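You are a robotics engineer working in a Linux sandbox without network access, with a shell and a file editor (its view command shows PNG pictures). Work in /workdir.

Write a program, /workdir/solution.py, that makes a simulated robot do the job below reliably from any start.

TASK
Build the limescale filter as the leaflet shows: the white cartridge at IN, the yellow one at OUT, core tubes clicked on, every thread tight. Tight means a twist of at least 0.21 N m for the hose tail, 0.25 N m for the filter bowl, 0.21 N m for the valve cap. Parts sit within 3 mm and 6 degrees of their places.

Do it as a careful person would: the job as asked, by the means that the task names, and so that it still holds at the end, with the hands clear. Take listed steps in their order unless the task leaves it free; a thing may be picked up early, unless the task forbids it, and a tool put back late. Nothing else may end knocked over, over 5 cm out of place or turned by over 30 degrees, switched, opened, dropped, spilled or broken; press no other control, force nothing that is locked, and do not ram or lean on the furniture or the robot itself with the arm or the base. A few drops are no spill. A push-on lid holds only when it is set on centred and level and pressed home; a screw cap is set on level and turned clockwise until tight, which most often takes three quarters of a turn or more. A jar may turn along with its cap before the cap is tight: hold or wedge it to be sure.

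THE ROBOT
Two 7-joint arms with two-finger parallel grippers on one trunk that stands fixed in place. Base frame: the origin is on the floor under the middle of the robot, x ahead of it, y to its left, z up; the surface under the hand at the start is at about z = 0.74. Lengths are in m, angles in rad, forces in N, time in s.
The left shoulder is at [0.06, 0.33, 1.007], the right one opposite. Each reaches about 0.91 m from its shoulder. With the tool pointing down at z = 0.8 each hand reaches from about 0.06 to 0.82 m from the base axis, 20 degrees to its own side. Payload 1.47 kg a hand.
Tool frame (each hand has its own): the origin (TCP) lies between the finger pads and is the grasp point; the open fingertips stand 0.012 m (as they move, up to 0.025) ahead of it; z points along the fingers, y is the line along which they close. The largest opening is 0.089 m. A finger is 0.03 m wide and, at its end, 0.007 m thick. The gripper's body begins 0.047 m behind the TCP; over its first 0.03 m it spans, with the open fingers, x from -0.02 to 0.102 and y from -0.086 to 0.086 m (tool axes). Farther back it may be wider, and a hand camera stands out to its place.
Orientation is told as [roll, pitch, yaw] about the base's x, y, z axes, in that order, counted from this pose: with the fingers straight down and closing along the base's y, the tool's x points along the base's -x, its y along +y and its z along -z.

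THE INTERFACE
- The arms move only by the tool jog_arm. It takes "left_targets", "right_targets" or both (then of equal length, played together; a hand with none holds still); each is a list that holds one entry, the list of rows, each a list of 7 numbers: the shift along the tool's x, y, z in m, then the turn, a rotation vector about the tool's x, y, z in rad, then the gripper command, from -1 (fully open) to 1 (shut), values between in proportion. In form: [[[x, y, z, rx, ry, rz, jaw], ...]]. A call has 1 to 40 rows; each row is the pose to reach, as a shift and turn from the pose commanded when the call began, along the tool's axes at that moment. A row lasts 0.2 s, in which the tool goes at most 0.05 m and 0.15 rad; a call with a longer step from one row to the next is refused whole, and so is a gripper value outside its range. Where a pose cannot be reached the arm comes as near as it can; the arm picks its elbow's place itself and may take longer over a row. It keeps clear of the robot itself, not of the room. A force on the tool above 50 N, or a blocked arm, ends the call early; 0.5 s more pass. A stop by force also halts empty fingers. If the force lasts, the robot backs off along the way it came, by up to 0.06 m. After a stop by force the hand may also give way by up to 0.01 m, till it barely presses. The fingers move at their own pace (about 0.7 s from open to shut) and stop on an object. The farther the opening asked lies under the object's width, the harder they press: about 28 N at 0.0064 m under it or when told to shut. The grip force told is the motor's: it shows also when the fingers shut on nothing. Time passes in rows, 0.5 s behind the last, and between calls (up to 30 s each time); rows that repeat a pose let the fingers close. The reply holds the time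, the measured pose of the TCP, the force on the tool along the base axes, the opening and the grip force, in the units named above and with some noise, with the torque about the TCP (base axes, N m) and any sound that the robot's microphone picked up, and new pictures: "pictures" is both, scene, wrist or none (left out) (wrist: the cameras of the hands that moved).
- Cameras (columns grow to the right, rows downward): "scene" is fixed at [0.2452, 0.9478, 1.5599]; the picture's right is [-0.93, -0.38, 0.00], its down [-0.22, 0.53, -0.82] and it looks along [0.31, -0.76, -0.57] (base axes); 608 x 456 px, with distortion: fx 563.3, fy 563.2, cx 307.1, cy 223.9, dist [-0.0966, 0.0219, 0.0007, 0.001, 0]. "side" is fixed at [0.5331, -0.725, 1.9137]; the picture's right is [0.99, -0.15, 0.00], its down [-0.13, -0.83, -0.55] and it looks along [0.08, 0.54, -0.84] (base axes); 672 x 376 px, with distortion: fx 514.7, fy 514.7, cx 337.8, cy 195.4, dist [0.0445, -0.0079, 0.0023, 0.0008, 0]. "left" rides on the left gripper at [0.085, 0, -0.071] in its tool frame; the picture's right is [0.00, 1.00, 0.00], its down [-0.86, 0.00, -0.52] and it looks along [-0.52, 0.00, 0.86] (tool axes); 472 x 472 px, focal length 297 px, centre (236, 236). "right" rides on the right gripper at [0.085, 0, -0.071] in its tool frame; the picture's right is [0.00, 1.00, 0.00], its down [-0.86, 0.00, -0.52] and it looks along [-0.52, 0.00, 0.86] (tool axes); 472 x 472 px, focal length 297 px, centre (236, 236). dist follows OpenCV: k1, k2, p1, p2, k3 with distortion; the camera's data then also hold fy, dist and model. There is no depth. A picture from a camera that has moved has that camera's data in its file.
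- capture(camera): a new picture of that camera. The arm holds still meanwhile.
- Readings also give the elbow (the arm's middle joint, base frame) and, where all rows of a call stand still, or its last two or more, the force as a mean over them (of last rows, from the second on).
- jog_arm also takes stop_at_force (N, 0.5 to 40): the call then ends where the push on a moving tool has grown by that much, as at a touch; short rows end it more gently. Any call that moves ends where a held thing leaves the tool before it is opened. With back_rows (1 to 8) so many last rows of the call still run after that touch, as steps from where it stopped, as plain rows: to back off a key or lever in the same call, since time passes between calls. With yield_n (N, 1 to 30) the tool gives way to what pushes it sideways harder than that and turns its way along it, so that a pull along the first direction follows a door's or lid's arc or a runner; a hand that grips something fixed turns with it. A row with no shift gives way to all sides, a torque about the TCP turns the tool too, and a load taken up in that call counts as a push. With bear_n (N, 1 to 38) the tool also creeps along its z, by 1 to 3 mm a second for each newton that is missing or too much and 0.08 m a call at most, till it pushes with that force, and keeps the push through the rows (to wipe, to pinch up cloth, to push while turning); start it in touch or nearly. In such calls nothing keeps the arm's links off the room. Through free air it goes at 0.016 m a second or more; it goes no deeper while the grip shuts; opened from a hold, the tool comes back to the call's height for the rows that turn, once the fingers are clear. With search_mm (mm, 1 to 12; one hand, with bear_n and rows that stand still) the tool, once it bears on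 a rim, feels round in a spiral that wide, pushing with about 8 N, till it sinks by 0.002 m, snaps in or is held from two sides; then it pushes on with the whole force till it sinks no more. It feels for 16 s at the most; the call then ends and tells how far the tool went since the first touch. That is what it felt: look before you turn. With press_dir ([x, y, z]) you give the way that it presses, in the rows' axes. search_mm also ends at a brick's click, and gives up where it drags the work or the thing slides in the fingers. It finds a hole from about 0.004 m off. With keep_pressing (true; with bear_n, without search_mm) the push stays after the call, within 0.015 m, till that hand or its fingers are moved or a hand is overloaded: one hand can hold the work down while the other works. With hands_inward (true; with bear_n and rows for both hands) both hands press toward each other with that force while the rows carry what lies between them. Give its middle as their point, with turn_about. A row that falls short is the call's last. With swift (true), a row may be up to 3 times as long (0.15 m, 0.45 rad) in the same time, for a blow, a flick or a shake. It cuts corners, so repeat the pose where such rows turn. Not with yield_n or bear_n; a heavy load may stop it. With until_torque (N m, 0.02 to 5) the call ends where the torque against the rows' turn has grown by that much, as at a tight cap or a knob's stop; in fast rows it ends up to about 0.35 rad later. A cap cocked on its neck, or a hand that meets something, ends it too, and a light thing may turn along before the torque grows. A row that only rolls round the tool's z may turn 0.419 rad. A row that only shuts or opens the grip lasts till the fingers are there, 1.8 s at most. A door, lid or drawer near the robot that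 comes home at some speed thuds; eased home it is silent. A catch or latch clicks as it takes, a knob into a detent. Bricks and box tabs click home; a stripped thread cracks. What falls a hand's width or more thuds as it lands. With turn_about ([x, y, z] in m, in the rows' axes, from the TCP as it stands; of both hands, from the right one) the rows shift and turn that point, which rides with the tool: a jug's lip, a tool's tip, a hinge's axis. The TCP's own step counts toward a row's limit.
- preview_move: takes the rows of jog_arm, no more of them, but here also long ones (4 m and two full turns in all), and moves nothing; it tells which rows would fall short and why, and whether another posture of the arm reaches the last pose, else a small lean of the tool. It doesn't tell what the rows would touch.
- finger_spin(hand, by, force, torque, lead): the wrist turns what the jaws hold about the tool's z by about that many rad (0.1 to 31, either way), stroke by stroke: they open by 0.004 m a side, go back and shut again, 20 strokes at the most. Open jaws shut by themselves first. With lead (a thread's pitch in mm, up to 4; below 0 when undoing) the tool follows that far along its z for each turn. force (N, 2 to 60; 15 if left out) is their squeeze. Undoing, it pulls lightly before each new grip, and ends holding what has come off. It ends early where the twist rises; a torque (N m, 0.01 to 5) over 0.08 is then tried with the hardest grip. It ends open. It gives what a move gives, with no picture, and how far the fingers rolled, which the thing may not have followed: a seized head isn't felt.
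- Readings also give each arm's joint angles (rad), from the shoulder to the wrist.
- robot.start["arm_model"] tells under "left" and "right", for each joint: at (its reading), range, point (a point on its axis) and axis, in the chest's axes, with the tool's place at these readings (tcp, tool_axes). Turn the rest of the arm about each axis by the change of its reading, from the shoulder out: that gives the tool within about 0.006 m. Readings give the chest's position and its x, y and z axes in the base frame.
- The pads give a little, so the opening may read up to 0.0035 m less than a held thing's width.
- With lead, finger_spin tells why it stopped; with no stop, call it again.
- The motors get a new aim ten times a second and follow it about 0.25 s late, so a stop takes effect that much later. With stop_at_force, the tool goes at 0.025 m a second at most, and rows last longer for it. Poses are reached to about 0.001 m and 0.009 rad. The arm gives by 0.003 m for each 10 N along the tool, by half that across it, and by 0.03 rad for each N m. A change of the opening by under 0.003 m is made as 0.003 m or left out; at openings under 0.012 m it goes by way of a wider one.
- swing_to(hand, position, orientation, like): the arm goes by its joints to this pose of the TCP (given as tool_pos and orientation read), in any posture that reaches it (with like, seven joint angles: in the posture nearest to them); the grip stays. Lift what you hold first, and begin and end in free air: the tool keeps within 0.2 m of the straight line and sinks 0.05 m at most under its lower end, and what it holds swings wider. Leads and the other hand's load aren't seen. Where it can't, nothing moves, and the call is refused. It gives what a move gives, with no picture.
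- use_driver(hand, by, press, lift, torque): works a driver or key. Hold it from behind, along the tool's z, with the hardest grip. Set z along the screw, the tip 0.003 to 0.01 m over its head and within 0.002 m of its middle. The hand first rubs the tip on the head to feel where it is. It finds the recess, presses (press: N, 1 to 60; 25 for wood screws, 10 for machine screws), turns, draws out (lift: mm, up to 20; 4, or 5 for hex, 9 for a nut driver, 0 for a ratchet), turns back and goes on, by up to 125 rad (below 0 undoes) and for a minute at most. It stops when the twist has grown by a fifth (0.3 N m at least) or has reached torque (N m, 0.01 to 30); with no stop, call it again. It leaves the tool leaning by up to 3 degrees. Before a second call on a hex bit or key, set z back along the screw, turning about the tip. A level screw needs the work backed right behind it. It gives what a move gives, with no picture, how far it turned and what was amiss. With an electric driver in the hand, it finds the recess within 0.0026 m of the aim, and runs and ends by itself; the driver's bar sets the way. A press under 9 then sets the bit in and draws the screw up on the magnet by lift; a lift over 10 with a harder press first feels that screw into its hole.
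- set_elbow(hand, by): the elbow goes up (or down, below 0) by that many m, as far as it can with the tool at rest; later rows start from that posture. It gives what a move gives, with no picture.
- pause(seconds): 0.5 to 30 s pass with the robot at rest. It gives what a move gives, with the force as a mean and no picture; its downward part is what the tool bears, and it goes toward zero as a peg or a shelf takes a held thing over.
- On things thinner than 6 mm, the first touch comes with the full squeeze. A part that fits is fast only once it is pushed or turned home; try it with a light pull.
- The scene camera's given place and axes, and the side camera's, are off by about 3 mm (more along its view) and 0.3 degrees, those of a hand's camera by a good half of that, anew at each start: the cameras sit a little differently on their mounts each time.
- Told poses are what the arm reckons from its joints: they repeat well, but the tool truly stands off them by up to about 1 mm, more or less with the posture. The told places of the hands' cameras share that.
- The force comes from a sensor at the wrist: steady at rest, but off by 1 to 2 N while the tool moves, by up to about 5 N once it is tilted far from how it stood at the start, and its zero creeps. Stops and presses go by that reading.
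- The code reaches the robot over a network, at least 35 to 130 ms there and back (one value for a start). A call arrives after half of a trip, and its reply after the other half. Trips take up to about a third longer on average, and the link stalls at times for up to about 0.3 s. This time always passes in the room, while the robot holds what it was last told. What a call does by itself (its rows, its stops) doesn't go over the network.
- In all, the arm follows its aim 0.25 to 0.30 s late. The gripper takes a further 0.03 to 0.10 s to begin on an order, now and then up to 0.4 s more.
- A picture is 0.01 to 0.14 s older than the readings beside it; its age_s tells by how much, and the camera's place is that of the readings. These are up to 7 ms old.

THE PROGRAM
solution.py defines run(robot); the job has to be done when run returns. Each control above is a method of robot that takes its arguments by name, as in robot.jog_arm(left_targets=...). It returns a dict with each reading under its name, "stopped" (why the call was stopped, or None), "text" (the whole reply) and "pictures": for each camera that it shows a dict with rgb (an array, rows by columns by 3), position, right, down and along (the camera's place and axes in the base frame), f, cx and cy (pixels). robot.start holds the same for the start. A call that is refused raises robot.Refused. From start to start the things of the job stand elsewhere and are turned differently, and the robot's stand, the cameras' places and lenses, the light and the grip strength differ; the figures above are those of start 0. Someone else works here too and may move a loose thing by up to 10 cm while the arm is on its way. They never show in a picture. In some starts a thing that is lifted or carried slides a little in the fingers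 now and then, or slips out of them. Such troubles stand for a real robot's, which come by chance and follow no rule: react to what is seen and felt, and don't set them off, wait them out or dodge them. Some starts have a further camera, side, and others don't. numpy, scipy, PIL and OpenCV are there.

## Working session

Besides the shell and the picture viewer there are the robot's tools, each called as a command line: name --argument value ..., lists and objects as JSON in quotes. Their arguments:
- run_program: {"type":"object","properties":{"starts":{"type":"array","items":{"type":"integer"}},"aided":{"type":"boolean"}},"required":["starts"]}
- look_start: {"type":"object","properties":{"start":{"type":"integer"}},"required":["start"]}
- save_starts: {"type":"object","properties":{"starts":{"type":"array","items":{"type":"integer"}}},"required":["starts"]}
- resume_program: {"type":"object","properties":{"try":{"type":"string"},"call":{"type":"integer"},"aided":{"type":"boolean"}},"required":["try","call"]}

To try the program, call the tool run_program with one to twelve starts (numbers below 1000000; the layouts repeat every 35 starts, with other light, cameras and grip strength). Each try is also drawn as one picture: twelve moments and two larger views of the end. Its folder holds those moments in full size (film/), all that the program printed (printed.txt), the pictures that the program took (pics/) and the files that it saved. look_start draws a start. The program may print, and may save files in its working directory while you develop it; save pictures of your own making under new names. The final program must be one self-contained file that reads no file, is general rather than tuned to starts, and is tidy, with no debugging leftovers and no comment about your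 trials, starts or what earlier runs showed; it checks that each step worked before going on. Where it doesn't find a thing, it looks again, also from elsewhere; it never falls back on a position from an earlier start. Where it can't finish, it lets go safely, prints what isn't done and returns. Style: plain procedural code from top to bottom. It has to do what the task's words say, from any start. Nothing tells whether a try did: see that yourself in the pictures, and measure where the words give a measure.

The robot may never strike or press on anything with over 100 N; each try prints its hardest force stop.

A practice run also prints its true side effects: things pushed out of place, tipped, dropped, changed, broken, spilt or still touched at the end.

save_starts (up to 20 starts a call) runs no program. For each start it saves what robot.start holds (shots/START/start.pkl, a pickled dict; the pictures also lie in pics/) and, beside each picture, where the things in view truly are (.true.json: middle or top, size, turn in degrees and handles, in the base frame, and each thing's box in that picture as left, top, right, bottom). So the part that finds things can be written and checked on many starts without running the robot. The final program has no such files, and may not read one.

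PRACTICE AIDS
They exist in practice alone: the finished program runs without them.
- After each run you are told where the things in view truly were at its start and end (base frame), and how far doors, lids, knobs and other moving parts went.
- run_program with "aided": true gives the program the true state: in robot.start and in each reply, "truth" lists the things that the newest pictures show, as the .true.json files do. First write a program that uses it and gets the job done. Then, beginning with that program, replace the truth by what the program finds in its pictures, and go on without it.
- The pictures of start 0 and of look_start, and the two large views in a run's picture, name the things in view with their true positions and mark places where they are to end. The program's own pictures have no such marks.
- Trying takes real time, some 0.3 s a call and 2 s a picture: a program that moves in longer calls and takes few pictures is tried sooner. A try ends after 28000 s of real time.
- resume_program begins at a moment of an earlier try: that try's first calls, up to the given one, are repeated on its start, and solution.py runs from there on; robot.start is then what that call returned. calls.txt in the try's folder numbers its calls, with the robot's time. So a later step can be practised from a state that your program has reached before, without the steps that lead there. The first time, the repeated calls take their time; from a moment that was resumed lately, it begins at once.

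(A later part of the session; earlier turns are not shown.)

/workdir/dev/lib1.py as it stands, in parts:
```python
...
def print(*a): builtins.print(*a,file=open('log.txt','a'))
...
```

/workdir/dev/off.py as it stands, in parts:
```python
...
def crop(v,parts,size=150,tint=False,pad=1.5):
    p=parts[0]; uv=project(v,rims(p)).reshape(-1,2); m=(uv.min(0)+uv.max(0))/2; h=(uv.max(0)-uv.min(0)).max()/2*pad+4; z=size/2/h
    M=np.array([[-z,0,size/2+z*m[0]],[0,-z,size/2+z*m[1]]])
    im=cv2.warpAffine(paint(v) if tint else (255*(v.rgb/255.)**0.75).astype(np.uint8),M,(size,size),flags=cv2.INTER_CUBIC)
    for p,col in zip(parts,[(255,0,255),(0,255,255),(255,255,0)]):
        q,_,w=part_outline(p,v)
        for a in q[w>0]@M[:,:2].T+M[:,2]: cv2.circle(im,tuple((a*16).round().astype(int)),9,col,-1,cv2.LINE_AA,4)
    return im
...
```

run_program --starts '[500,501,502,503,504,505,506,507,508,509,510,511]' --aided false

```text
start 500: the program ran to its end; ended at 1592 s after 690 calls; force stops 0; side effects: none; picture: runs/037_start500/film.png
truly, at the start (base frame, m): filter head middle [0.651, 0.082, 0.772], turned -90.0 degrees; mesh strainer middle [0.492, -0.011, 0.758], turned 138.0 degrees; bowl gasket middle [0.64, 0.382, 0.757], turned -90.0 degrees; string cartridge middle [0.727, -0.145, 0.779], turned 1.0 degrees; centring ring middle [0.476, 0.38, 0.751], turned 81.0 degrees; mesh strainer middle [0.466, 0.143, 0.748], turned -90.0 degrees; bowl gasket middle [0.64, -0.218, 0.757], turned -90.0 degrees; crystal cartridge middle [0.636, 0.307, 0.779], turned 42.0 degrees; centring ring middle [0.471, -0.26, 0.75], turned -46.0 degrees; bypass valve middle [0.415, 0.097, 0.752], turned 86.0 degrees; hose tail middle [0.536, 0.101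, 0.763], turned 175.0 degrees; core tube middle [0.555, 0.297, 0.784], turned -90.0 degrees; filter bowl middle [0.715, 0.317, 0.786], turned -90.0 degrees; hose tail middle [0.441, -0.06, 0.755], turned 171.0 degrees; core tube middle [0.555, -0.133, 0.784], turned -90.0 degrees; filter bowl middle [0.774, -0.229, 0.772], turned 18.0 degrees
truly, at the end (base frame, m): filter head middle [0.652, 0.083, 0.772], turned -90.0 degrees; mesh strainer middle [0.657, -0.035, 0.792], turned 123.0 degrees; bowl gasket middle [0.657, 0.134, 0.783], turned -145.0 degrees; string cartridge middle [0.657, 0.135, 0.813], turned -159.0 degrees; centring ring middle [0.656, 0.135, 0.851], turned 4.0 degrees; mesh strainer middle [0.656, 0.201, 0.792], turned 142.0 degrees; bowl gasket middle [0.657, 0.032, 0.783], turned -135.0 degrees; crystal cartridge middle [0.656, 0.03, 0.813], turned 30.0 degrees; centring ring middle [0.657, 0.031, 0.851], turned -141.0 degrees; bypass valve middle [0.627, 0.083, 0.793], turned 85.0 degrees; hose tail middle [0.656, 0.201, 0.806], turned 133.0 degrees; core tube middle [0.656, 0.135, 0.819], turned -110.0 degrees; filter bowl middle [0.656, 0.135, 0.824], turned -109.0 degrees; hose tail middle [0.656, -0.035, 0.806], turned -114.0 degrees; core tube middle [0.656, 0.031, 0.819], turned -79.0 degrees; filter bowl middle [0.656, 0.031, 0.824], turned 175.0 degrees
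Trouble: the gasket does not go down the OUT neck.
Trouble: the bowl is not where it was.
The filter is built.

start 501: the program ran to its end; ended at 1395 s after 598 calls; force stops 0; side effects: none; picture: runs/037_start501/film.png
truly, at the start (base frame, m): filter head middle [0.651, 0.082, 0.772], turned -90.0 degrees; mesh strainer middle [0.498, 0.04, 0.758], turned 152.0 degrees; bowl gasket middle [0.64, 0.382, 0.757], turned -90.0 degrees; string cartridge middle [0.62, -0.149, 0.779], turned 128.0 degrees; centring ring middle [0.411, 0.365, 0.746], turned 28.0 degrees; mesh strainer middle [0.51, -0.029, 0.758], turned 17.0 degrees; bowl gasket middle [0.64, -0.218, 0.757], turned -90.0 degrees; crystal cartridge middle [0.647, 0.318, 0.779], turned 0.0 degrees; centring ring middle [0.435, -0.208, 0.746], turned -172.0 degrees; bypass valve middle [0.495, 0.171, 0.759], turned -110.0 degrees; hose tail middle [0.542, 0.047, 0.763], turned 173.0 degrees; core tube middle [0.555, 0.297, 0.784], turned -90.0 degrees; filter bowl middle [0.711, 0.273, 0.774], turned 93.0 degrees; hose tail middle [0.509, -0.102, 0.763], turned -14.0 degrees; core tube middle [0.555, -0.133, 0.784], turned -90.0 degrees; filter bowl middle [0.727, -0.263, 0.774], turned -165.0 degrees
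truly, at the end (base frame, m): filter head middle [0.652, 0.084, 0.772], turned -90.0 degrees; mesh strainer middle [0.655, 0.201, 0.792], turned -174.0 degrees; bowl gasket middle [0.655, 0.136, 0.783], turned -144.0 degrees; string cartridge middle [0.655, 0.136, 0.813], turned 13.0 degrees; centring ring middle [0.656, 0.135, 0.851], turned 6.0 degrees; mesh strainer middle [0.656, -0.034, 0.792], turned 26.0 degrees; bowl gasket middle [0.656, 0.032, 0.783], turned 25.0 degrees; crystal cartridge middle [0.656, 0.031, 0.813], turned -20.0 degrees; centring ring middle [0.656, 0.031, 0.851], turned -133.0 degrees; bypass valve middle [0.626, 0.083, 0.793], turned -120.0 degrees; hose tail middle [0.655, 0.202, 0.806], turned -16.0 degrees; core tube middle [0.656, 0.136, 0.819], turned -107.0 degrees; filter bowl middle [0.656, 0.136, 0.824], turned 76.0 degrees; hose tail middle [0.656, -0.034, 0.806], turned 20.0 degrees; core tube middle [0.656, 0.032, 0.819], turned -88.0 degrees; filter bowl middle [0.656, 0.032, 0.824], turned 131.0 degrees
Trouble: the gasket does not go down the IN neck.
The filter is built.

start 502: the program ran to its end; ended at 1429 s after 617 calls; force stops 0; side effects: none; picture: runs/037_start502/film.png
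truly, at the start (base frame, m): filter head middle [0.701, 0.032, 0.772], turned -90.0 degrees; mesh strainer middle [0.519, 0.076, 0.748], turned -89.0 degrees; bowl gasket middle [0.69, 0.332, 0.757], turned -90.0 degrees; string cartridge middle [0.68, -0.178, 0.779], turned -90.0 degrees; centring ring middle [0.613, 0.303, 0.753], turned -156.0 degrees; mesh strainer middle [0.599, 0.003, 0.758], turned -15.0 degrees; bowl gasket middle [0.69, -0.268, 0.757], turned -90.0 degrees; crystal cartridge middle [0.683, 0.216, 0.779], turned -4.0 degrees; centring ring middle [0.533, -0.319, 0.753], turned 41.0 degrees; bypass valve middle [0.551, 0.007, 0.759], turned -86.0 degrees; hose tail middle [0.445, 0.024, 0.756], turned 20.0 degrees; core tube middle [0.605, 0.247, 0.784], turned -90.0 degrees; filter bowl middle [0.765, 0.267, 0.786], turned -90.0 degrees; hose tail middle [0.554, -0.104, 0.762], turned 36.0 degrees; core tube middle [0.605, -0.183, 0.784], turned -90.0 degrees; filter bowl middle [0.797, -0.237, 0.774], turned 130.0 degrees
truly, at the end (base frame, m): filter head middle [0.675, 0.03, 0.772], turned -92.0 degrees; mesh strainer middle [0.683, 0.148, 0.792], turned 108.0 degrees; bowl gasket middle [0.68, 0.081, 0.783], turned -67.0 degrees; string cartridge middle [0.681, 0.082, 0.813], turned 153.0 degrees; centring ring middle [0.681, 0.082, 0.851], turned -177.0 degrees; mesh strainer middle [0.675, -0.088, 0.792], turned -20.0 degrees; bowl gasket middle [0.677, -0.023, 0.783], turned -44.0 degrees; crystal cartridge middle [0.677, -0.022, 0.813], turned -93.0 degrees; centring ring middle [0.677, -0.022, 0.851], turned -11.0 degrees; bypass valve middle [0.649, 0.031, 0.793], turned -95.0 degrees; hose tail middle [0.683, 0.147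, 0.806], turned 74.0 degrees; core tube middle [0.681, 0.081, 0.819], turned -95.0 degrees; filter bowl middle [0.681, 0.081, 0.824], turned 30.0 degrees; hose tail middle [0.675, -0.088, 0.806], turned -102.0 degrees; core tube middle [0.677, -0.023, 0.819], turned -77.0 degrees; filter bowl middle [0.677, -0.023, 0.824], turned 75.0 degrees
Trouble: the part slipped out of the fingers.
The filter is built.

start 503: the program ran to its end; ended at 1560 s after 579 calls; force stops 0; side effects: none; picture: runs/037_start503/film.png
truly, at the start (base frame, m): filter head middle [0.651, 0.082, 0.772], turned -90.0 degrees; mesh strainer middle [0.497, 0.22, 0.758], turned 162.0 degrees; bowl gasket middle [0.64, 0.382, 0.757], turned -90.0 degrees; string cartridge middle [0.63, -0.128, 0.779], turned -90.0 degrees; centring ring middle [0.541, 0.353, 0.753], turned -27.0 degrees; mesh strainer middle [0.526, 0.161, 0.758], turned -44.0 degrees; bowl gasket middle [0.64, -0.218, 0.757], turned -90.0 degrees; crystal cartridge middle [0.636, 0.313, 0.779], turned -87.0 degrees; centring ring middle [0.506, -0.189, 0.753], turned -40.0 degrees; bypass valve middle [0.504, 0.117, 0.759], turned -72.0 degrees; hose tail middle [0.377, 0.165, 0.756], turned -179.0 degrees; core tube middle [0.555, 0.297, 0.784], turned -90.0 degrees; filter bowl middle [0.716, 0.289, 0.774], turned 135.0 degrees; hose tail middle [0.506, -0.085, 0.763], turned 87.0 degrees; core tube middle [0.555, -0.133, 0.784], turned -90.0 degrees; filter bowl middle [0.715, -0.251, 0.774], turned 14.0 degrees
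truly, at the end (base frame, m): filter head middle [0.648, 0.081, 0.772], turned -91.0 degrees; mesh strainer middle [0.653, 0.199, 0.792], turned 153.0 degrees; bowl gasket middle [0.653, 0.134, 0.783], turned -154.0 degrees; string cartridge middle [0.652, 0.133, 0.813], turned 176.0 degrees; centring ring middle [0.652, 0.133, 0.851], turned 121.0 degrees; mesh strainer middle [0.65, -0.037, 0.792], turned -63.0 degrees; bowl gasket middle [0.651, 0.028, 0.783], turned -26.0 degrees; crystal cartridge middle [0.651, 0.03, 0.813], turned -113.0 degrees; centring ring middle [0.652, 0.03, 0.851], turned -145.0 degrees; bypass valve middle [0.622, 0.082, 0.793], turned -81.0 degrees; hose tail middle [0.653, 0.199, 0.806], turned -35.0 degrees; core tube middle [0.652, 0.133, 0.819], turned -97.0 degrees; filter bowl middle [0.651, 0.029, 0.824], turned 32.0 degrees; hose tail middle [0.651, -0.037, 0.806], turned -36.0 degrees; core tube middle [0.651, 0.029, 0.819], turned -100.0 degrees; filter bowl middle [0.652, 0.133, 0.824], turned 62.0 degrees
Trouble: the bowl at the IN neck does not come tight.
Trouble: the bowl was not held as it seemed.
The filter is built.

start 504: the program ran to its end; ended at 1291 s after 557 calls; force stops 0; side effects: none; picture: runs/037_start504/film.png
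truly, at the start (base frame, m): filter head middle [0.651, 0.082, 0.772], turned -90.0 degrees; mesh strainer middle [0.44, 0.219, 0.751], turned 131.0 degrees; bowl gasket middle [0.64, 0.382, 0.757], turned -90.0 degrees; string cartridge middle [0.625, -0.147, 0.779], turned -179.0 degrees; centring ring middle [0.441, 0.375, 0.746], turned -166.0 degrees; mesh strainer middle [0.522, 0.187, 0.758], turned -145.0 degrees; bowl gasket middle [0.64, -0.218, 0.757], turned -90.0 degrees; crystal cartridge middle [0.641, 0.269, 0.779], turned 30.0 degrees; centring ring middle [0.519, -0.245, 0.753], turned 164.0 degrees; bypass valve middle [0.53, -0.029, 0.759], turned 96.0 degrees; hose tail middle [0.419, 0.033, 0.756], turned 4.0 degrees; core tube middle [0.555, 0.297, 0.784], turned -90.0 degrees; filter bowl middle [0.715, 0.317, 0.786], turned -90.0 degrees; hose tail middle [0.724, -0.233, 0.763], turned 4.0 degrees; core tube middle [0.555, -0.133, 0.784], turned -90.0 degrees; filter bowl middle [0.725, -0.145, 0.774], turned 140.0 degrees
truly, at the end (base frame, m): filter head middle [0.651, 0.082, 0.772], turned -89.0 degrees; mesh strainer middle [0.654, 0.2, 0.792], turned 152.0 degrees; bowl gasket middle [0.654, 0.133, 0.783], turned -60.0 degrees; string cartridge middle [0.655, 0.134, 0.813], turned 158.0 degrees; centring ring middle [0.655, 0.134, 0.851], turned 174.0 degrees; mesh strainer middle [0.656, -0.036, 0.792], turned -168.0 degrees; bowl gasket middle [0.657, 0.03, 0.783], turned -23.0 degrees; crystal cartridge middle [0.656, 0.03, 0.813], turned 24.0 degrees; centring ring middle [0.655, 0.029, 0.851], turned 176.0 degrees; bypass valve middle [0.625, 0.081, 0.793], turned 120.0 degrees; hose tail middle [0.656, -0.036, 0.806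], turned -138.0 degrees; core tube middle [0.654, 0.134, 0.819], turned -102.0 degrees; filter bowl middle [0.654, 0.134, 0.824], turned -113.0 degrees; hose tail middle [0.654, 0.2, 0.806], turned 130.0 degrees; core tube middle [0.656, 0.03, 0.819], turned -69.0 degrees; filter bowl middle [0.656, 0.03, 0.824], turned 138.0 degrees
Trouble: the tail is not where it was.
The filter is built.

start 505: the program ran to its end; ended at 1389 s after 605 calls; force stops 0; side effects: none; picture: runs/037_start505/film.png
truly, at the start (base frame, m): filter head middle [0.701, 0.082, 0.772], turned -90.0 degrees; mesh strainer middle [0.591, 0.108, 0.758], turned 97.0 degrees; bowl gasket middle [0.69, 0.382, 0.757], turned -90.0 degrees; string cartridge middle [0.781, -0.17, 0.779], turned 180.0 degrees; centring ring middle [0.578, 0.375, 0.753], turned -2.0 degrees; mesh strainer middle [0.545, 0.171, 0.758], turned -92.0 degrees; bowl gasket middle [0.69, -0.218, 0.757], turned -90.0 degrees; crystal cartridge middle [0.68, 0.292, 0.779], turned -90.0 degrees; centring ring middle [0.617, -0.29, 0.75], turned 39.0 degrees; bypass valve middle [0.461, 0.08, 0.752], turned -8.0 degrees; hose tail middle [0.543, 0.095, 0.763], turned -135.0 degrees; core tube middle [0.605, 0.297, 0.784], turned -90.0 degrees; filter bowl middle [0.765, 0.317, 0.786], turned -90.0 degrees; hose tail middle [0.764, -0.26, 0.763], turned -1.0 degrees; core tube middle [0.605, -0.133, 0.784], turned -90.0 degrees; filter bowl middle [0.544, -0.128, 0.774], turned -87.0 degrees
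truly, at the end (base frame, m): filter head middle [0.676, 0.095, 0.772], turned -93.0 degrees; mesh strainer middle [0.674, -0.024, 0.792], turned 83.0 degrees; bowl gasket middle [0.683, 0.147, 0.783], turned -144.0 degrees; string cartridge middle [0.682, 0.146, 0.813], turned 160.0 degrees; centring ring middle [0.682, 0.147, 0.851], turned 0.0 degrees; mesh strainer middle [0.686, 0.212, 0.792], turned -113.0 degrees; bowl gasket middle [0.677, 0.043, 0.783], turned 166.0 degrees; crystal cartridge middle [0.678, 0.043, 0.813], turned -99.0 degrees; centring ring middle [0.676, 0.042, 0.851], turned -72.0 degrees; bypass valve middle [0.65, 0.096, 0.793], turned -14.0 degrees; hose tail middle [0.686, 0.213, 0.806], turned -55.0 degrees; core tube middle [0.682, 0.147, 0.819], turned -88.0 degrees; filter bowl middle [0.682, 0.147, 0.824], turned -113.0 degrees; hose tail middle [0.674, -0.023, 0.806], turned 28.0 degrees; core tube middle [0.677, 0.043, 0.819], turned -161.0 degrees; filter bowl middle [0.677, 0.043, 0.824], turned 140.0 degrees
Trouble: the part slipped out of the fingers.
The filter is built.

start 506: the program ran to its end; ended at 1516 s after 619 calls; force stops 0; side effects: none; picture: runs/037_start506/film.png
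truly, at the start (base frame, m): filter head middle [0.651, -0.018, 0.772], turned -90.0 degrees; mesh strainer middle [0.425, 0.04, 0.751], turned -65.0 degrees; bowl gasket middle [0.64, 0.282, 0.757], turned -90.0 degrees; string cartridge middle [0.702, -0.249, 0.779], turned 66.0 degrees; centring ring middle [0.502, 0.26, 0.753], turned 53.0 degrees; mesh strainer middle [0.466, 0.014, 0.748], turned 91.0 degrees; bowl gasket middle [0.64, -0.318, 0.757], turned -90.0 degrees; crystal cartridge middle [0.63, 0.192, 0.779], turned -90.0 degrees; centring ring middle [0.424, -0.31, 0.746], turned -23.0 degrees; bypass valve middle [0.442, -0.101, 0.752], turned -175.0 degrees; hose tail middle [0.429, 0.121, 0.756], turned 1.0 degrees; core tube middle [0.555, 0.197, 0.784], turned -90.0 degrees; filter bowl middle [0.715, 0.217, 0.786], turned -90.0 degrees; hose tail middle [0.497, -0.2, 0.762], turned -89.0 degrees; core tube middle [0.555, -0.233, 0.784], turned -90.0 degrees; filter bowl middle [0.763, -0.332, 0.772], turned 79.0 degrees
truly, at the end (base frame, m): filter head middle [0.651, -0.017, 0.772], turned -90.0 degrees; mesh strainer middle [0.655, 0.101, 0.792], turned -54.0 degrees; bowl gasket middle [0.655, 0.036, 0.783], turned -168.0 degrees; string cartridge middle [0.655, 0.035, 0.813], turned 81.0 degrees; centring ring middle [0.655, 0.036, 0.851], turned 132.0 degrees; mesh strainer middle [0.655, -0.135, 0.792], turned 113.0 degrees; bowl gasket middle [0.655, -0.068, 0.783], turned -123.0 degrees; crystal cartridge middle [0.655, -0.068, 0.813], turned -129.0 degrees; centring ring middle [0.656, -0.069, 0.851], turned 6.0 degrees; bypass valve middle [0.625, -0.017, 0.793], turned -167.0 degrees; hose tail middle [0.655, 0.101,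 0.806], turned 49.0 degrees; core tube middle [0.655, 0.035, 0.819], turned -103.0 degrees; filter bowl middle [0.655, 0.035, 0.824], turned -136.0 degrees; hose tail middle [0.655, -0.135, 0.806], turned 84.0 degrees; core tube middle [0.655, -0.069, 0.819], turned -74.0 degrees; filter bowl middle [0.655, -0.069, 0.824], turned -39.0 degrees
Trouble: the gasket does not go down the IN neck.
Trouble: the gasket does not go down the IN neck.
Trouble: the gasket does not go down the IN neck.
The filter is built.

start 507: the program ran to its end; ended at 1473 s after 645 calls; force stops 0; side effects: none; picture: runs/037_start507/film.png
truly, at the start (base frame, m): filter head middle [0.651, 0.082, 0.772], turned -90.0 degrees; mesh strainer middle [0.408, 0.075, 0.751], turned -160.0 degrees; bowl gasket middle [0.64, 0.382, 0.757], turned -90.0 degrees; string cartridge middle [0.702, -0.219, 0.779], turned -4.0 degrees; centring ring middle [0.5, 0.357, 0.753], turned 72.0 degrees; mesh strainer middle [0.544, 0.101, 0.758], turned -150.0 degrees; bowl gasket middle [0.64, -0.218, 0.757], turned -90.0 degrees; crystal cartridge middle [0.63, 0.292, 0.779], turned -90.0 degrees; centring ring middle [0.529, -0.233, 0.753], turned -33.0 degrees; bypass valve middle [0.451, 0.086, 0.752], turned -17.0 degrees; hose tail middle [0.485, 0.162, 0.763], turned 179.0 degrees; core tube middle [0.555, 0.297, 0.784], turned -90.0 degrees; filter bowl middle [0.723, 0.308, 0.774], turned 113.0 degrees; hose tail middle [0.459, -0.055, 0.754], turned -160.0 degrees; core tube middle [0.555, -0.133, 0.784], turned -90.0 degrees; filter bowl middle [0.78, -0.226, 0.771], turned -34.0 degrees
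truly, at the end (base frame, m): filter head middle [0.651, 0.081, 0.772], turned -90.0 degrees; mesh strainer middle [0.655, -0.037, 0.792], turned -160.0 degrees; bowl gasket middle [0.655, 0.133, 0.783], turned -142.0 degrees; string cartridge middle [0.656, 0.133, 0.813], turned -142.0 degrees; centring ring middle [0.656, 0.133, 0.851], turned -135.0 degrees; mesh strainer middle [0.656, 0.2, 0.792], turned -135.0 degrees; bowl gasket middle [0.655, 0.029, 0.783], turned -126.0 degrees; crystal cartridge middle [0.655, 0.029, 0.813], turned -109.0 degrees; centring ring middle [0.655, 0.029, 0.851], turned -4.0 degrees; bypass valve middle [0.625, 0.081, 0.793], turned -22.0 degrees; hose tail middle [0.655, -0.037, 0.806], turned 84.0 degrees; core tube middle [0.656, 0.133, 0.819], turned -108.0 degrees; filter bowl middle [0.656, 0.133, 0.824], turned -113.0 degrees; hose tail middle [0.656, 0.199, 0.806], turned 112.0 degrees; core tube middle [0.655, 0.029, 0.819], turned -72.0 degrees; filter bowl middle [0.655, 0.029, 0.824], turned 91.0 degrees
Trouble: the bowl was not held as it seemed.
The filter is built.

start 508: the program ran to its end; ended at 1348 s after 628 calls; force stops 0; side effects: none; picture: runs/037_start508/film.png
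truly, at the start (base frame, m): filter head middle [0.651, 0.082, 0.772], turned -90.0 degrees; mesh strainer middle [0.416, 0.143, 0.751], turned 112.0 degrees; bowl gasket middle [0.64, 0.382, 0.757], turned -90.0 degrees; string cartridge middle [0.64, -0.13, 0.779], turned -104.0 degrees; centring ring middle [0.469, 0.362, 0.75], turned -5.0 degrees; mesh strainer middle [0.424, 0.029, 0.751], turned 1.0 degrees; bowl gasket middle [0.64, -0.218, 0.757], turned -90.0 degrees; crystal cartridge middle [0.604, 0.299, 0.779], turned 36.0 degrees; centring ring middle [0.496, -0.253, 0.753], turned 161.0 degrees; bypass valve middle [0.432, 0.203, 0.752], turned -112.0 degrees; hose tail middle [0.42, 0.081, 0.756], turned 101.0 degrees; core tube middle [0.555, 0.297, 0.784], turned -90.0 degrees; filter bowl middle [0.715, 0.317, 0.786], turned -90.0 degrees; hose tail middle [0.445, -0.063, 0.755], turned -120.0 degrees; core tube middle [0.555, -0.133, 0.784], turned -90.0 degrees; filter bowl middle [0.742, -0.12, 0.774], turned 60.0 degrees
truly, at the end (base frame, m): filter head middle [0.653, 0.081, 0.772], turned -91.0 degrees; mesh strainer middle [0.658, 0.198, 0.792], turned 128.0 degrees; bowl gasket middle [0.657, 0.133, 0.783], turned -141.0 degrees; string cartridge middle [0.658, 0.132, 0.813], turned -104.0 degrees; centring ring middle [0.657, 0.132, 0.851], turned -110.0 degrees; mesh strainer middle [0.655, -0.037, 0.792], turned 13.0 degrees; bowl gasket middle [0.657, 0.029, 0.783], turned -34.0 degrees; crystal cartridge middle [0.657, 0.029, 0.813], turned 27.0 degrees; centring ring middle [0.656, 0.029, 0.851], turned -139.0 degrees; bypass valve middle [0.627, 0.081, 0.793], turned -115.0 degrees; hose tail middle [0.655, -0.037,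 0.806], turned 105.0 degrees; core tube middle [0.657, 0.133, 0.819], turned -100.0 degrees; filter bowl middle [0.657, 0.133, 0.824], turned -115.0 degrees; hose tail middle [0.658, 0.199, 0.806], turned 46.0 degrees; core tube middle [0.656, 0.029, 0.819], turned -78.0 degrees; filter bowl middle [0.656, 0.029, 0.824], turned -170.0 degrees
The filter is built.

start 509: the program ran to its end; ended at 1339 s after 648 calls; force stops 0; side effects: none; picture: runs/037_start509/film.png
truly, at the start (base frame, m): filter head middle [0.651, 0.132, 0.772], turned -90.0 degrees; mesh strainer middle [0.504, 0.185, 0.758], turned 127.0 degrees; bowl gasket middle [0.64, 0.432, 0.757], turned -90.0 degrees; string cartridge middle [0.63, -0.078, 0.779], turned -90.0 degrees; centring ring middle [0.417, 0.433, 0.746], turned 139.0 degrees; mesh strainer middle [0.459, 0.075, 0.751], turned 91.0 degrees; bowl gasket middle [0.64, -0.168, 0.757], turned -90.0 degrees; crystal cartridge middle [0.63, 0.342, 0.779], turned -90.0 degrees; centring ring middle [0.569, -0.232, 0.752], turned 115.0 degrees; bypass valve middle [0.475, 0.277, 0.752], turned -110.0 degrees; hose tail middle [0.4, 0.101, 0.756], turned 72.0 degrees; core tube middle [0.555, 0.347, 0.784], turned -90.0 degrees; filter bowl middle [0.715, 0.367, 0.786], turned -90.0 degrees; hose tail middle [0.508, -0.076, 0.763], turned -72.0 degrees; core tube middle [0.555, -0.083, 0.784], turned -90.0 degrees; filter bowl middle [0.753, -0.081, 0.772], turned 133.0 degrees
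truly, at the end (base frame, m): filter head middle [0.651, 0.133, 0.772], turned -90.0 degrees; mesh strainer middle [0.656, 0.25, 0.792], turned 106.0 degrees; bowl gasket middle [0.656, 0.185, 0.783], turned -152.0 degrees; string cartridge middle [0.656, 0.185, 0.813], turned -59.0 degrees; centring ring middle [0.655, 0.185, 0.851], turned 110.0 degrees; mesh strainer middle [0.654, 0.014, 0.792], turned 109.0 degrees; bowl gasket middle [0.654, 0.08, 0.783], turned 159.0 degrees; crystal cartridge middle [0.655, 0.081, 0.813], turned -115.0 degrees; centring ring middle [0.654, 0.081, 0.851], turned -35.0 degrees; bypass valve middle [0.625, 0.133, 0.793], turned -128.0 degrees; hose tail middle [0.655, 0.251, 0.806], turned 158.0 degrees; core tube middle [0.655, 0.185, 0.819], turned -98.0 degrees; filter bowl middle [0.655, 0.185, 0.824], turned -121.0 degrees; hose tail middle [0.654, 0.015, 0.806], turned 12.0 degrees; core tube middle [0.654, 0.081, 0.819], turned -68.0 degrees; filter bowl middle [0.654, 0.081, 0.824], turned 165.0 degrees
Trouble: the right hand did not get where it was sent.
Trouble: the gasket was not between the fingers.
The filter is built.

start 510: the program ran to its end; ended at 1240 s after 571 calls; force stops 0; side effects: none; picture: runs/037_start510/film.png
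truly, at the start (base frame, m): filter head middle [0.651, 0.082, 0.772], turned -90.0 degrees; mesh strainer middle [0.54, 0.093, 0.758], turned 54.0 degrees; bowl gasket middle [0.64, 0.382, 0.757], turned -90.0 degrees; string cartridge middle [0.63, -0.128, 0.779], turned -90.0 degrees; centring ring middle [0.476, 0.36, 0.751], turned -49.0 degrees; mesh strainer middle [0.433, 0.144, 0.751], turned 86.0 degrees; bowl gasket middle [0.64, -0.218, 0.757], turned -90.0 degrees; crystal cartridge middle [0.606, 0.283, 0.779], turned -45.0 degrees; centring ring middle [0.439, -0.216, 0.746], turned -53.0 degrees; bypass valve middle [0.453, -0.003, 0.752], turned 64.0 degrees; hose tail middle [0.508, 0.216, 0.763], turned 40.0 degrees; core tube middle [0.555, 0.297, 0.784], turned -90.0 degrees; filter bowl middle [0.715, 0.317, 0.786], turned -90.0 degrees; hose tail middle [0.509, -0.089, 0.763], turned 139.0 degrees; core tube middle [0.555, -0.133, 0.784], turned -90.0 degrees; filter bowl middle [0.753, -0.226, 0.774], turned -102.0 degrees
truly, at the end (base frame, m): filter head middle [0.651, 0.083, 0.772], turned -90.0 degrees; mesh strainer middle [0.654, -0.035, 0.792], turned 19.0 degrees; bowl gasket middle [0.655, 0.135, 0.783], turned -57.0 degrees; string cartridge middle [0.656, 0.136, 0.813], turned -92.0 degrees; centring ring middle [0.655, 0.136, 0.851], turned -114.0 degrees; mesh strainer middle [0.656, 0.202, 0.792], turned 120.0 degrees; bowl gasket middle [0.655, 0.031, 0.783], turned -38.0 degrees; crystal cartridge middle [0.655, 0.032, 0.813], turned -64.0 degrees; centring ring middle [0.655, 0.032, 0.851], turned -16.0 degrees; bypass valve middle [0.625, 0.084, 0.793], turned 75.0 degrees; hose tail middle [0.655, 0.201, 0.806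], turned -70.0 degrees; filter bowl middle [0.655, 0.135, 0.824], turned -121.0 degrees; hose tail middle [0.655, -0.035, 0.806], turned 86.0 degrees; core tube middle [0.655, 0.031, 0.819], turned -88.0 degrees; filter bowl middle [0.655, 0.031, 0.824], turned 135.0 degrees; valve cap middle [0.625, 0.084, 0.795], turned 47.0 degrees
The filter is built.

start 511: the program ran to its end; ended at 1252 s after 567 calls; force stops 0; side effects: none; picture: runs/037_start511/film.png
truly, at the start (base frame, m): filter head middle [0.639, 0.111, 0.772], turned 84.0 degrees; mesh strainer middle [0.41, 0.036, 0.751], turned -55.0 degrees; bowl gasket middle [0.64, 0.382, 0.757], turned -90.0 degrees; string cartridge middle [0.67, -0.139, 0.779], turned 122.0 degrees; centring ring middle [0.497, 0.35, 0.753], turned 73.0 degrees; mesh strainer middle [0.428, 0.098, 0.751], turned -144.0 degrees; bowl gasket middle [0.64, -0.218, 0.757], turned -90.0 degrees; crystal cartridge middle [0.602, 0.307, 0.779], turned 7.0 degrees; centring ring middle [0.533, -0.284, 0.751], turned 25.0 degrees; bypass valve middle [0.507, 0.151, 0.759], turned 32.0 degrees; hose tail middle [0.467, 0.001, 0.756], turned -89.0 degrees; core tube middle [0.555, 0.297, 0.784], turned -90.0 degrees; filter bowl middle [0.715, 0.317, 0.786], turned -90.0 degrees; hose tail middle [0.517, -0.068, 0.763], turned -97.0 degrees; core tube middle [0.555, -0.133, 0.784], turned -90.0 degrees; filter bowl middle [0.741, -0.13, 0.774], turned 93.0 degrees
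truly, at the end (base frame, m): filter head middle [0.635, 0.112, 0.772], turned 82.0 degrees; mesh strainer middle [0.616, -0.004, 0.792], turned -78.0 degrees; bowl gasket middle [0.639, 0.165, 0.783], turned -162.0 degrees; string cartridge middle [0.625, 0.061, 0.813], turned 146.0 degrees; centring ring middle [0.639, 0.164, 0.851], turned 70.0 degrees; mesh strainer middle [0.648, 0.23, 0.792], turned -133.0 degrees; bowl gasket middle [0.624, 0.061, 0.783], turned -43.0 degrees; crystal cartridge middle [0.639, 0.164, 0.813], turned -6.0 degrees; centring ring middle [0.624, 0.062, 0.851], turned -108.0 degrees; bypass valve middle [0.662, 0.109, 0.793], turned 22.0 degrees; hose tail middle [0.615, -0.004, 0.806], turned -136.0 degrees; core tube middle [0.639, 0.164, 0.819], turned -97.0 degrees; filter bowl middle [0.639, 0.164, 0.824], turned -108.0 degrees; hose tail middle [0.648, 0.23, 0.806], turned 53.0 degrees; core tube middle [0.624, 0.061, 0.819], turned -60.0 degrees; filter bowl middle [0.624, 0.061, 0.824], turned -128.0 degrees
The filter is built.
```

```bash
cd /workdir && ls runs/037_start506 && ls runs/037_start506/pics | head -8 && head -30 runs/037_start506/calls.txt && cat runs/037_start506/printed.txt && python3 - <<'E'
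import glob,numpy as np
from PIL import Image, ImageDraw
ims=[]
for d in sorted(glob.glob('/workdir/runs/037_*')):
    f=sorted((f for f in glob.glob(d+'/pics/*.png')),key=lambda f:int(f.split('/')[-1].split('_')[0]))[-1]
    im=Image.open(f).convert('RGB').rotate(180); ImageDraw.Draw(im).text((5,5),d[-3:],fill=(255,255,0)); ims.append(np.array(im))
M=np.vstack([np.hstack(ims[i:i+4]) for i in range(0,12,4)]); Image.fromarray(M).save('/workdir/pics/end037.png')
E
```

```text
calls.txt
film
film.png
pics
printed.txt
solution.py
000_left.json
000_left.png
000_right.json
000_right.png
000_scene.json
000_scene.png
000_side.json
000_side.png
1 1.4 s set_elbow
2 3.4 s jog_arm
3 3.5 s capture
4 3.8 s capture
5 6.4 s jog_arm
6 6.5 s capture
7 6.8 s capture
8 10.1 s jog_arm
9 10.2 s capture
10 10.5 s capture
11 13.0 s jog_arm
12 13.2 s capture
13 13.4 s capture
14 17.5 s jog_arm
15 17.6 s preview_move
16 19.9 s jog_arm
17 20.0 s capture
18 20.4 s preview_move
19 23.9 s jog_arm
20 24.0 s capture
21 24.4 s preview_move
22 27.9 s jog_arm
23 28.0 s capture
24 34.4 s jog_arm
25 34.6 s preview_move
26 39.1 s jog_arm
27 39.2 s capture
28 39.4 s preview_move
29 43.1 s jog_arm
30 43.2 s capture
Trouble: the gasket does not go down the IN neck.
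Trouble: the gasket does not go down the IN neck.
Trouble: the gasket does not go down the IN neck.
The filter is built.
```

View /workdir/pics/end037.png

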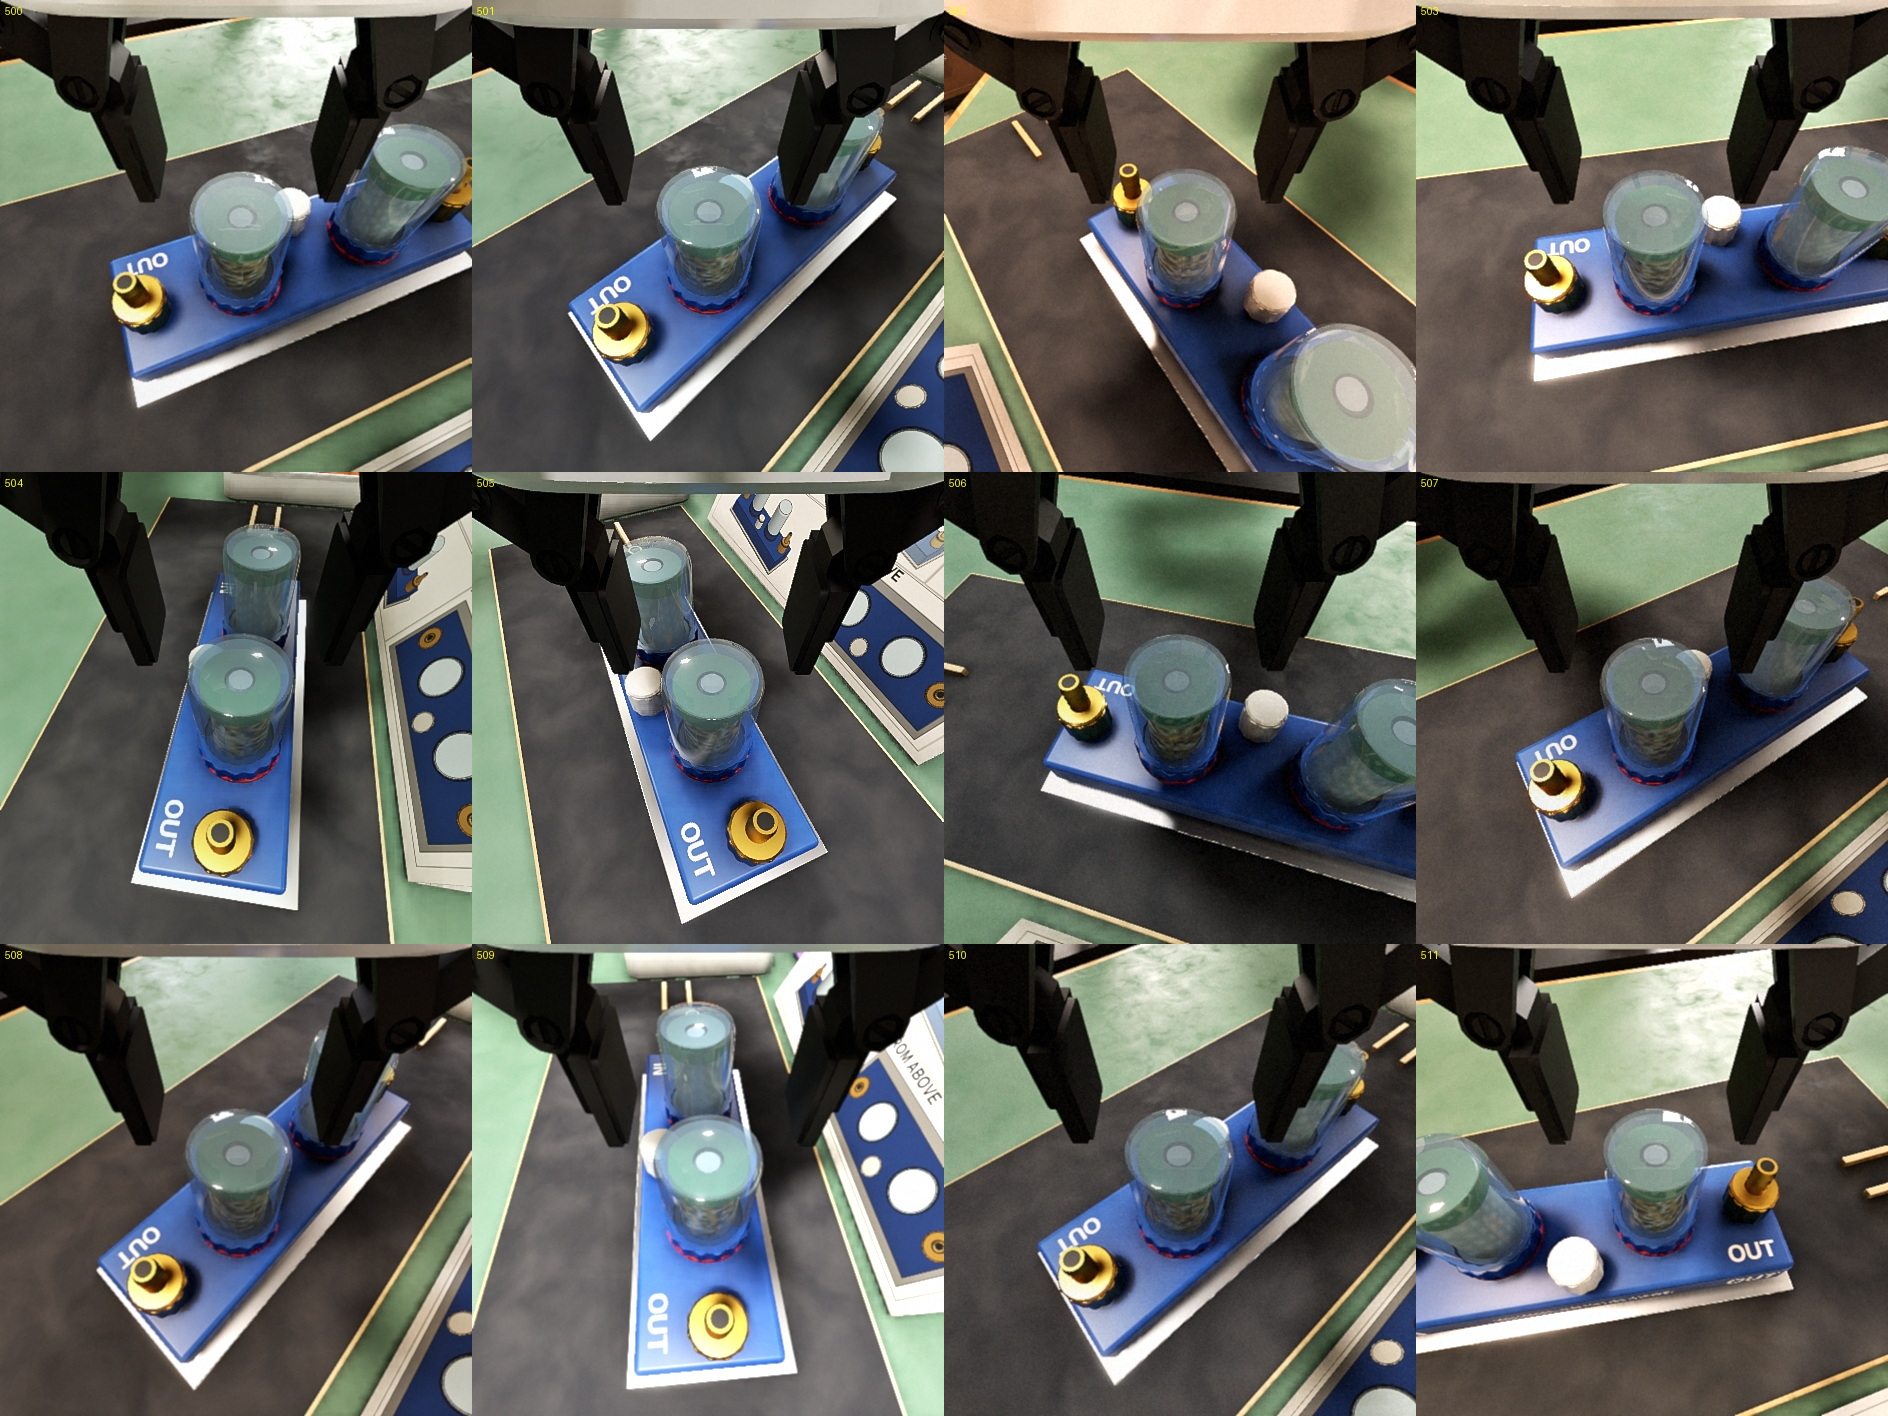

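```bash
cd /workdir && for s in 506 500 501 503; do echo == $s; python3 - <<E
L=[l.split() for l in open('/workdir/runs/037_start$s/calls.txt')]
ab={'jog_arm':'j','capture':'C','preview_move':'p','finger_spin':'SPIN','pause':'P','set_elbow':'e','swing_to':'SW'}
k=0;o=[]
for l in L:
    if l[3]=='capture': k+=1; o.append(f'C{k}@{l[0]}')
    elif l[3] in('finger_spin',): o.append(f'SPIN@{l[0]}/{l[1]}')
    else: o.append(ab.get(l[3],l[3]))
print(' '.join(o).replace('j j','jj').replace('j j','jj'))
E
done; ls runs/037_start506/pics | grep png | sed -n 4,12p
```

```text
== 506
e j C1@3 C2@4 j C3@6 C4@7 j C5@9 C6@10 j C7@12 C8@13 j p j C9@17 p j C10@20 p j C11@23 j p j C12@27 p j C13@30 p j C14@33 p j C15@36 jjjj p jjjj C16@46 jj p jj C17@52 jjjj p j C18@59 jjjjjjjjjjj C19@71 p j C20@74 jjjj p j C21@81 jjjjjjj C22@89 p jj C23@93 jjjj p jjjj C24@103 j p jj C25@108 jjjjj p j C26@116 jjjj C27@121 j p j C28@125 jjjj p j C29@132 jjjjjjjjjjjjj SPIN@146/336.1 SPIN@147/359.4 jj P jjjjjjjjj C30@160 p j C31@163 jjjj p jjjj C32@173 p jj C33@177 jjjj p j C34@184 jjjjjjjjjjjjj SPIN@198/515.4 jj P jjjjjjjjj C35@211 j p jj C36@216 jjjj p jjjj C37@226 p j C38@229 jjjj e p e j C39@238 jjjjjjjj SPIN@247/654.8 SPIN@248/678.3 jjjjj P jjjjjjjjjjjj C40@267 jj p j C41@272 jjjjj C42@278 j p j C43@282 jjjjjj C44@289 jjjj C45@294 jjjj C46@299 jjjjj C47@305 jjjj p j C48@312 jj C49@315 jjj C50@319 jjj C51@323 jjjjj C52@329 jjjj SW SW p j C53@338 jj C54@341 jjjj C55@346 jjj C56@350 jjjjjj C57@357 jjjj SW SW p j C58@366 jj C59@369 jjjj C60@374 j p j C61@378 jjjj C62@383 j p j C63@387 jjjjjjj C64@395 j p j C65@399 jjjj p j C66@406 jjjjjjjj C67@415 j p j C68@419 jjjj p j C69@426 jjjjjjjjj C70@436 p j C71@439 jjjj p j C72@446 jjjjjjj C73@454 j p j C74@458 jjjjj p jjjj C75@469 j p j C76@473 jjjjj p j C77@481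 jjjjj C78@487 j p j C79@491 jjjj p jjjj C80@501 jj p jj C81@507 jjjj p j C82@514 jjjjjjjjjj C83@525 p j C84@528 jjjj p j C85@535 jjjjj C86@541 j p jj C87@546 jjjj p j C88@553 jjjjj C89@559 jjjjjjj SPIN@567/1349.7 jj P jjjjjjj C90@578 j p j C91@582 jjjj p j C92@589 jjjjjjjjjjjjjjjjj SPIN@607/1479.4 SPIN@608/1500.2 j P jjjjjjj C93@618 j
== 500
j C1@2 C2@3 j C3@5 C4@6 e j C5@9 C6@10 j C7@12 C8@13 j p j C9@17 p j C10@20 p j C11@23 j p j C12@27 p j C13@30 p j C14@33 p j C15@36 p j C16@39 p j C17@42 p jj C18@46 jjjjj p jjjj C19@57 p jj C20@61 jjjj p j C21@68 jjjjjjj C22@76 p j C23@79 jjjjj p jjjj C24@90 p jj C25@94 jjjj p jjjjj C26@105 jj SW p j C27@111 jjjj p j C28@118 jjjjjjj C29@126 p j C30@129 jjjj p j C31@136 jjjjjjjj C32@145 j p j C33@149 jjjjjj p j C34@158 jjjjjjjjjjjjjj SPIN@173/375.3 SPIN@174/395.3 j P jjjjjjjjjjjjjjjjjjjjjjjjj C35@202 p jj C36@206 p j C37@209 jjjj p jjjjj C38@220 jj p j C39@225 jjjjjj p j C40@234 jjjjjjjj SPIN@243/572.0 jjjjj P jjjjjjjjjjjjjjjj C41@266 p jj C42@270 jjjj p jjjjj C43@281 p jj C44@285 jjjj p j C45@292 jjjjjjj SPIN@300/727.3 j P jjjjjjj C46@310 p j C47@313 jjjjj C48@319 j p j C49@323 jjjjjj C50@330 jjjj C51@335 jjjjj C52@341 jjjjj C53@347 j p j C54@351 jjjj C55@356 j p j C56@360 jjjjj C57@366 jjjj C58@371 jjjj C59@376 jjjjj C60@382 jjjj p j C61@389 jj C62@392 jjjjj C63@398 p j C64@401 jjjj p j C65@408 jjjjjjj C66@416 j p j C67@420 jjjj p j C68@427 jjjjjjjjj C69@437 p j C70@440 jjjjjjjj p jjjjj C71@455 jj p jj C72@461 jjjjj p j C73@469 jjjjjjj C74@477 p j C75@480 jjjjj p j C76@488 jjjjjjj C77@496 p j C78@499 jjjj p jjjj C79@509 e p e j C80@514 jjjjj e p e j C81@524 jjjjjjjjjj C82@535 j p j C83@539 jjjjjj e p e jjjj C84@553 p j C85@556 jjjj p j C86@563 jjjjjjjjj C87@573 jj p j C88@578 jjjj p j C89@585 jjjjj C90@591 jjjjjjjjjjjjj SPIN@605/1362.3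 SPIN@606/1382.5 j P jjjjjjjjjjjj C91@621 j p j C92@625 j p j C93@629 p j C94@632 p j C95@635 e p j C96@639 jjjjj p jjjj C97@650 jj p j C98@655 jjjj p j C99@662 jjjjj C100@668 jjjjjjj SPIN@676/1551.8 SPIN@677/1574.0 jjj P jjjjjjj C101@689 j
== 501
e j C1@3 C2@4 e j C3@7 C4@8 e e j C5@12 C6@13 j C7@15 C8@16 j p j C9@20 p j C10@23 p j C11@26 j p j C12@30 p j C13@33 p j C14@36 j p j C15@40 p j C16@43 p j C17@46 j p j C18@50 jjjj p jjjj C19@60 p jj C20@64 jjjj p jjjjj C21@75 jj SW p jj C22@82 jjjjj p jjjj C23@93 p j C24@96 jjjjjjjj p jjjjj C25@111 p j C26@114 jjjjj p j C27@122 jjjj C28@127 p j C29@130 jjjjj p j C30@138 jjjjjjj C31@146 p jj C32@150 jjjj p j C33@157 jjjjjj C34@164 j p j C35@168 jjjjj p j C36@176 jjjjjjjjjjjjj SPIN@190/423.6 jjj P jjjjjjjjjjj C37@206 p j C38@209 p j C39@212 jjjj p jjjj C40@222 jj p j C41@227 jjjj p j C42@234 jjjjjjjjj SPIN@244/565.9 SPIN@245/588.9 j P jjjjjjj C43@255 p j C44@258 jjjj p jjjjj C45@269 p j C46@272 jjjjj p j C47@280 jjjjjjjjjjjjjjjjj SPIN@298/744.8 j P jjjjjjjjjjjjjjjjjj C48@319 p jj C49@323 jjjj C50@328 j p j C51@332 jjjjjj C52@339 jjjjjjjj C53@348 jjjjjj C54@355 jjjjjj C55@362 jjjjj p j C56@370 jj C57@373 jjj C58@377 j p j C59@381 jjjjj C60@387 j p j C61@391 jjjjj C62@397 j p j C63@401 jjjj p j C64@408 jjjjjjjjj C65@418 j p j C66@422 jjjjj p j C67@430 jjjjjj C68@437 p j C69@440 jjjj p jjjjj C70@451 jj p j C71@456 jjjjj p j C72@464 jjjjj C73@470 p j C74@473 jjjj p j C75@480 jjjjjjj C76@488 p j C77@491 jjjj p j C78@498 jjjjj C79@504 p j C80@507 jjjj p j C81@514 jjjjjjj C82@522 p j C83@525 jjjj p j C84@532 jjjjj C85@538 jjjjjjjjj SPIN@548/1227.8 SPIN@549/1248.2 jjjjj P jjjjjjj C86@563 p j C87@566 jjjj p j C88@573 jjjj C89@578 jjjjjjj SPIN@586/1357.4 SPIN@587/1377.3 j P jjjjjjj C90@597 j
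== 503
e j C1@3 C2@4 j C3@6 C4@7 j C5@9 C6@10 j C7@12 C8@13 j p j C9@17 p j C10@20 p j C11@23 j p j C12@27 p j C13@30 p j C14@33 p j C15@36 jjjj p jjjj C16@46 jj SW p j C17@52 jjjj p jjjj C18@62 p jjj C19@67 p j C20@70 jjjjj p jjjjj C21@82 p j C22@85 jjjjj p j C23@93 jjjjj C24@99 p jj C25@103 jjjj p j C26@110 jjjjjjj C27@118 p j C28@121 jjjj p j C29@128 jjjjjjj C30@136 p j C31@139 jjjj p j C32@146 jjjjjjjjjj SPIN@157/353.8 j P jjjjjjjj C33@168 j p j C34@172 jjjj p jjjj C35@182 p j C36@185 jjjj p jjjj C37@195 j p j C38@199 jjjjjjj p j C39@209 jjjjjjjjjj SPIN@220/546.1 j P jjjjjjj C40@230 p j C41@233 jjjjj p j C42@241 jjjjjjjjjj SPIN@252/653.4 SPIN@253/677.6 jjjj P jjjjjjj C43@266 p j C44@269 jjjj C45@274 j p j C46@278 jjjjj C47@284 j p j C48@288 jjjj C49@293 j p j C50@297 jjjjj C51@303 j p j C52@307 jjjj p j C53@314 jjjjjjjjj C54@324 j p j C55@328 jjjjjj p j C56@337 jjjjjjjjjjjjjjj C57@353 p j C58@356 jjjjjj p jjjjj C59@369 jj p j C60@374 jjjjj p j C61@382 jjjjjj C62@389 p j C63@392 jjjjjjj p j C64@402 jjjjjjj C65@410 p j C66@413 jjjj p j C67@420 jjjjjjj C68@428 p j C69@431 jjjjjj p jjjjj C70@444 p j C71@447 jjjj p j C72@454 jjjjjj C73@461 p j C74@464 jjjjj e p j C75@473 jjjjj C76@479 jjjjj SPIN@485/1115.9 SPIN@486/1166.2 j SPIN@488/1235.5 SPIN@489/1252.4 jjjj p jjjjjjj SW SW j p j C77@507 p j C78@510 p j C79@513 j p j C80@517 jjjj p j C81@524 jjjjj C82@530 jjjjjj SPIN@537/1394.7 SPIN@538/1418.0 j P jjjjjjj C83@548 p j C84@551 jjjj p j C85@558 jjj C86@562 jjj SPIN@566/1520.5 SPIN@567/1542.2 j P jjjjjjjj C87@578 j
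000_side.png
003_left.png
004_right.png
007_left.png
008_right.png
010_left.png
011_right.png
014_left.png
015_right.png
```

```bash
cd /workdir && cat > dev/sheet37.py <<'E'
import glob,sys,numpy as np
from PIL import Image, ImageDraw
def pics(run): return sorted((f for f in glob.glob(f'/workdir/runs/{run}/pics/*.png') if '/000_' not in f),key=lambda f:int(f.split('/')[-1].split('_')[0]))
run=sys.argv[1]; ks=eval(sys.argv[2]); P=pics(run); ims=[]; cols=int(sys.argv[3]) if len(sys.argv)>3 else 5
for k in ks:
    im=Image.open(P[k-1]).convert('RGB').rotate(180).crop((66,60,406,400)); ImageDraw.Draw(im).text((5,5),f'C{k} {P[k-1].split("/")[-1]}',fill=(255,255,0)); ims.append((255*(np.array(im)/255.)**0.8).astype(np.uint8))
while len(ims)%cols: ims.append(ims[0]*0)
Image.fromarray(np.vstack([np.hstack(ims[i:i+cols]) for i in range(0,len(ims),cols)])).save('/workdir/pics/m.png')
E
python3 dev/sheet37.py 037_start506 "range(41,65)" 6
```

```text
(no output)
```

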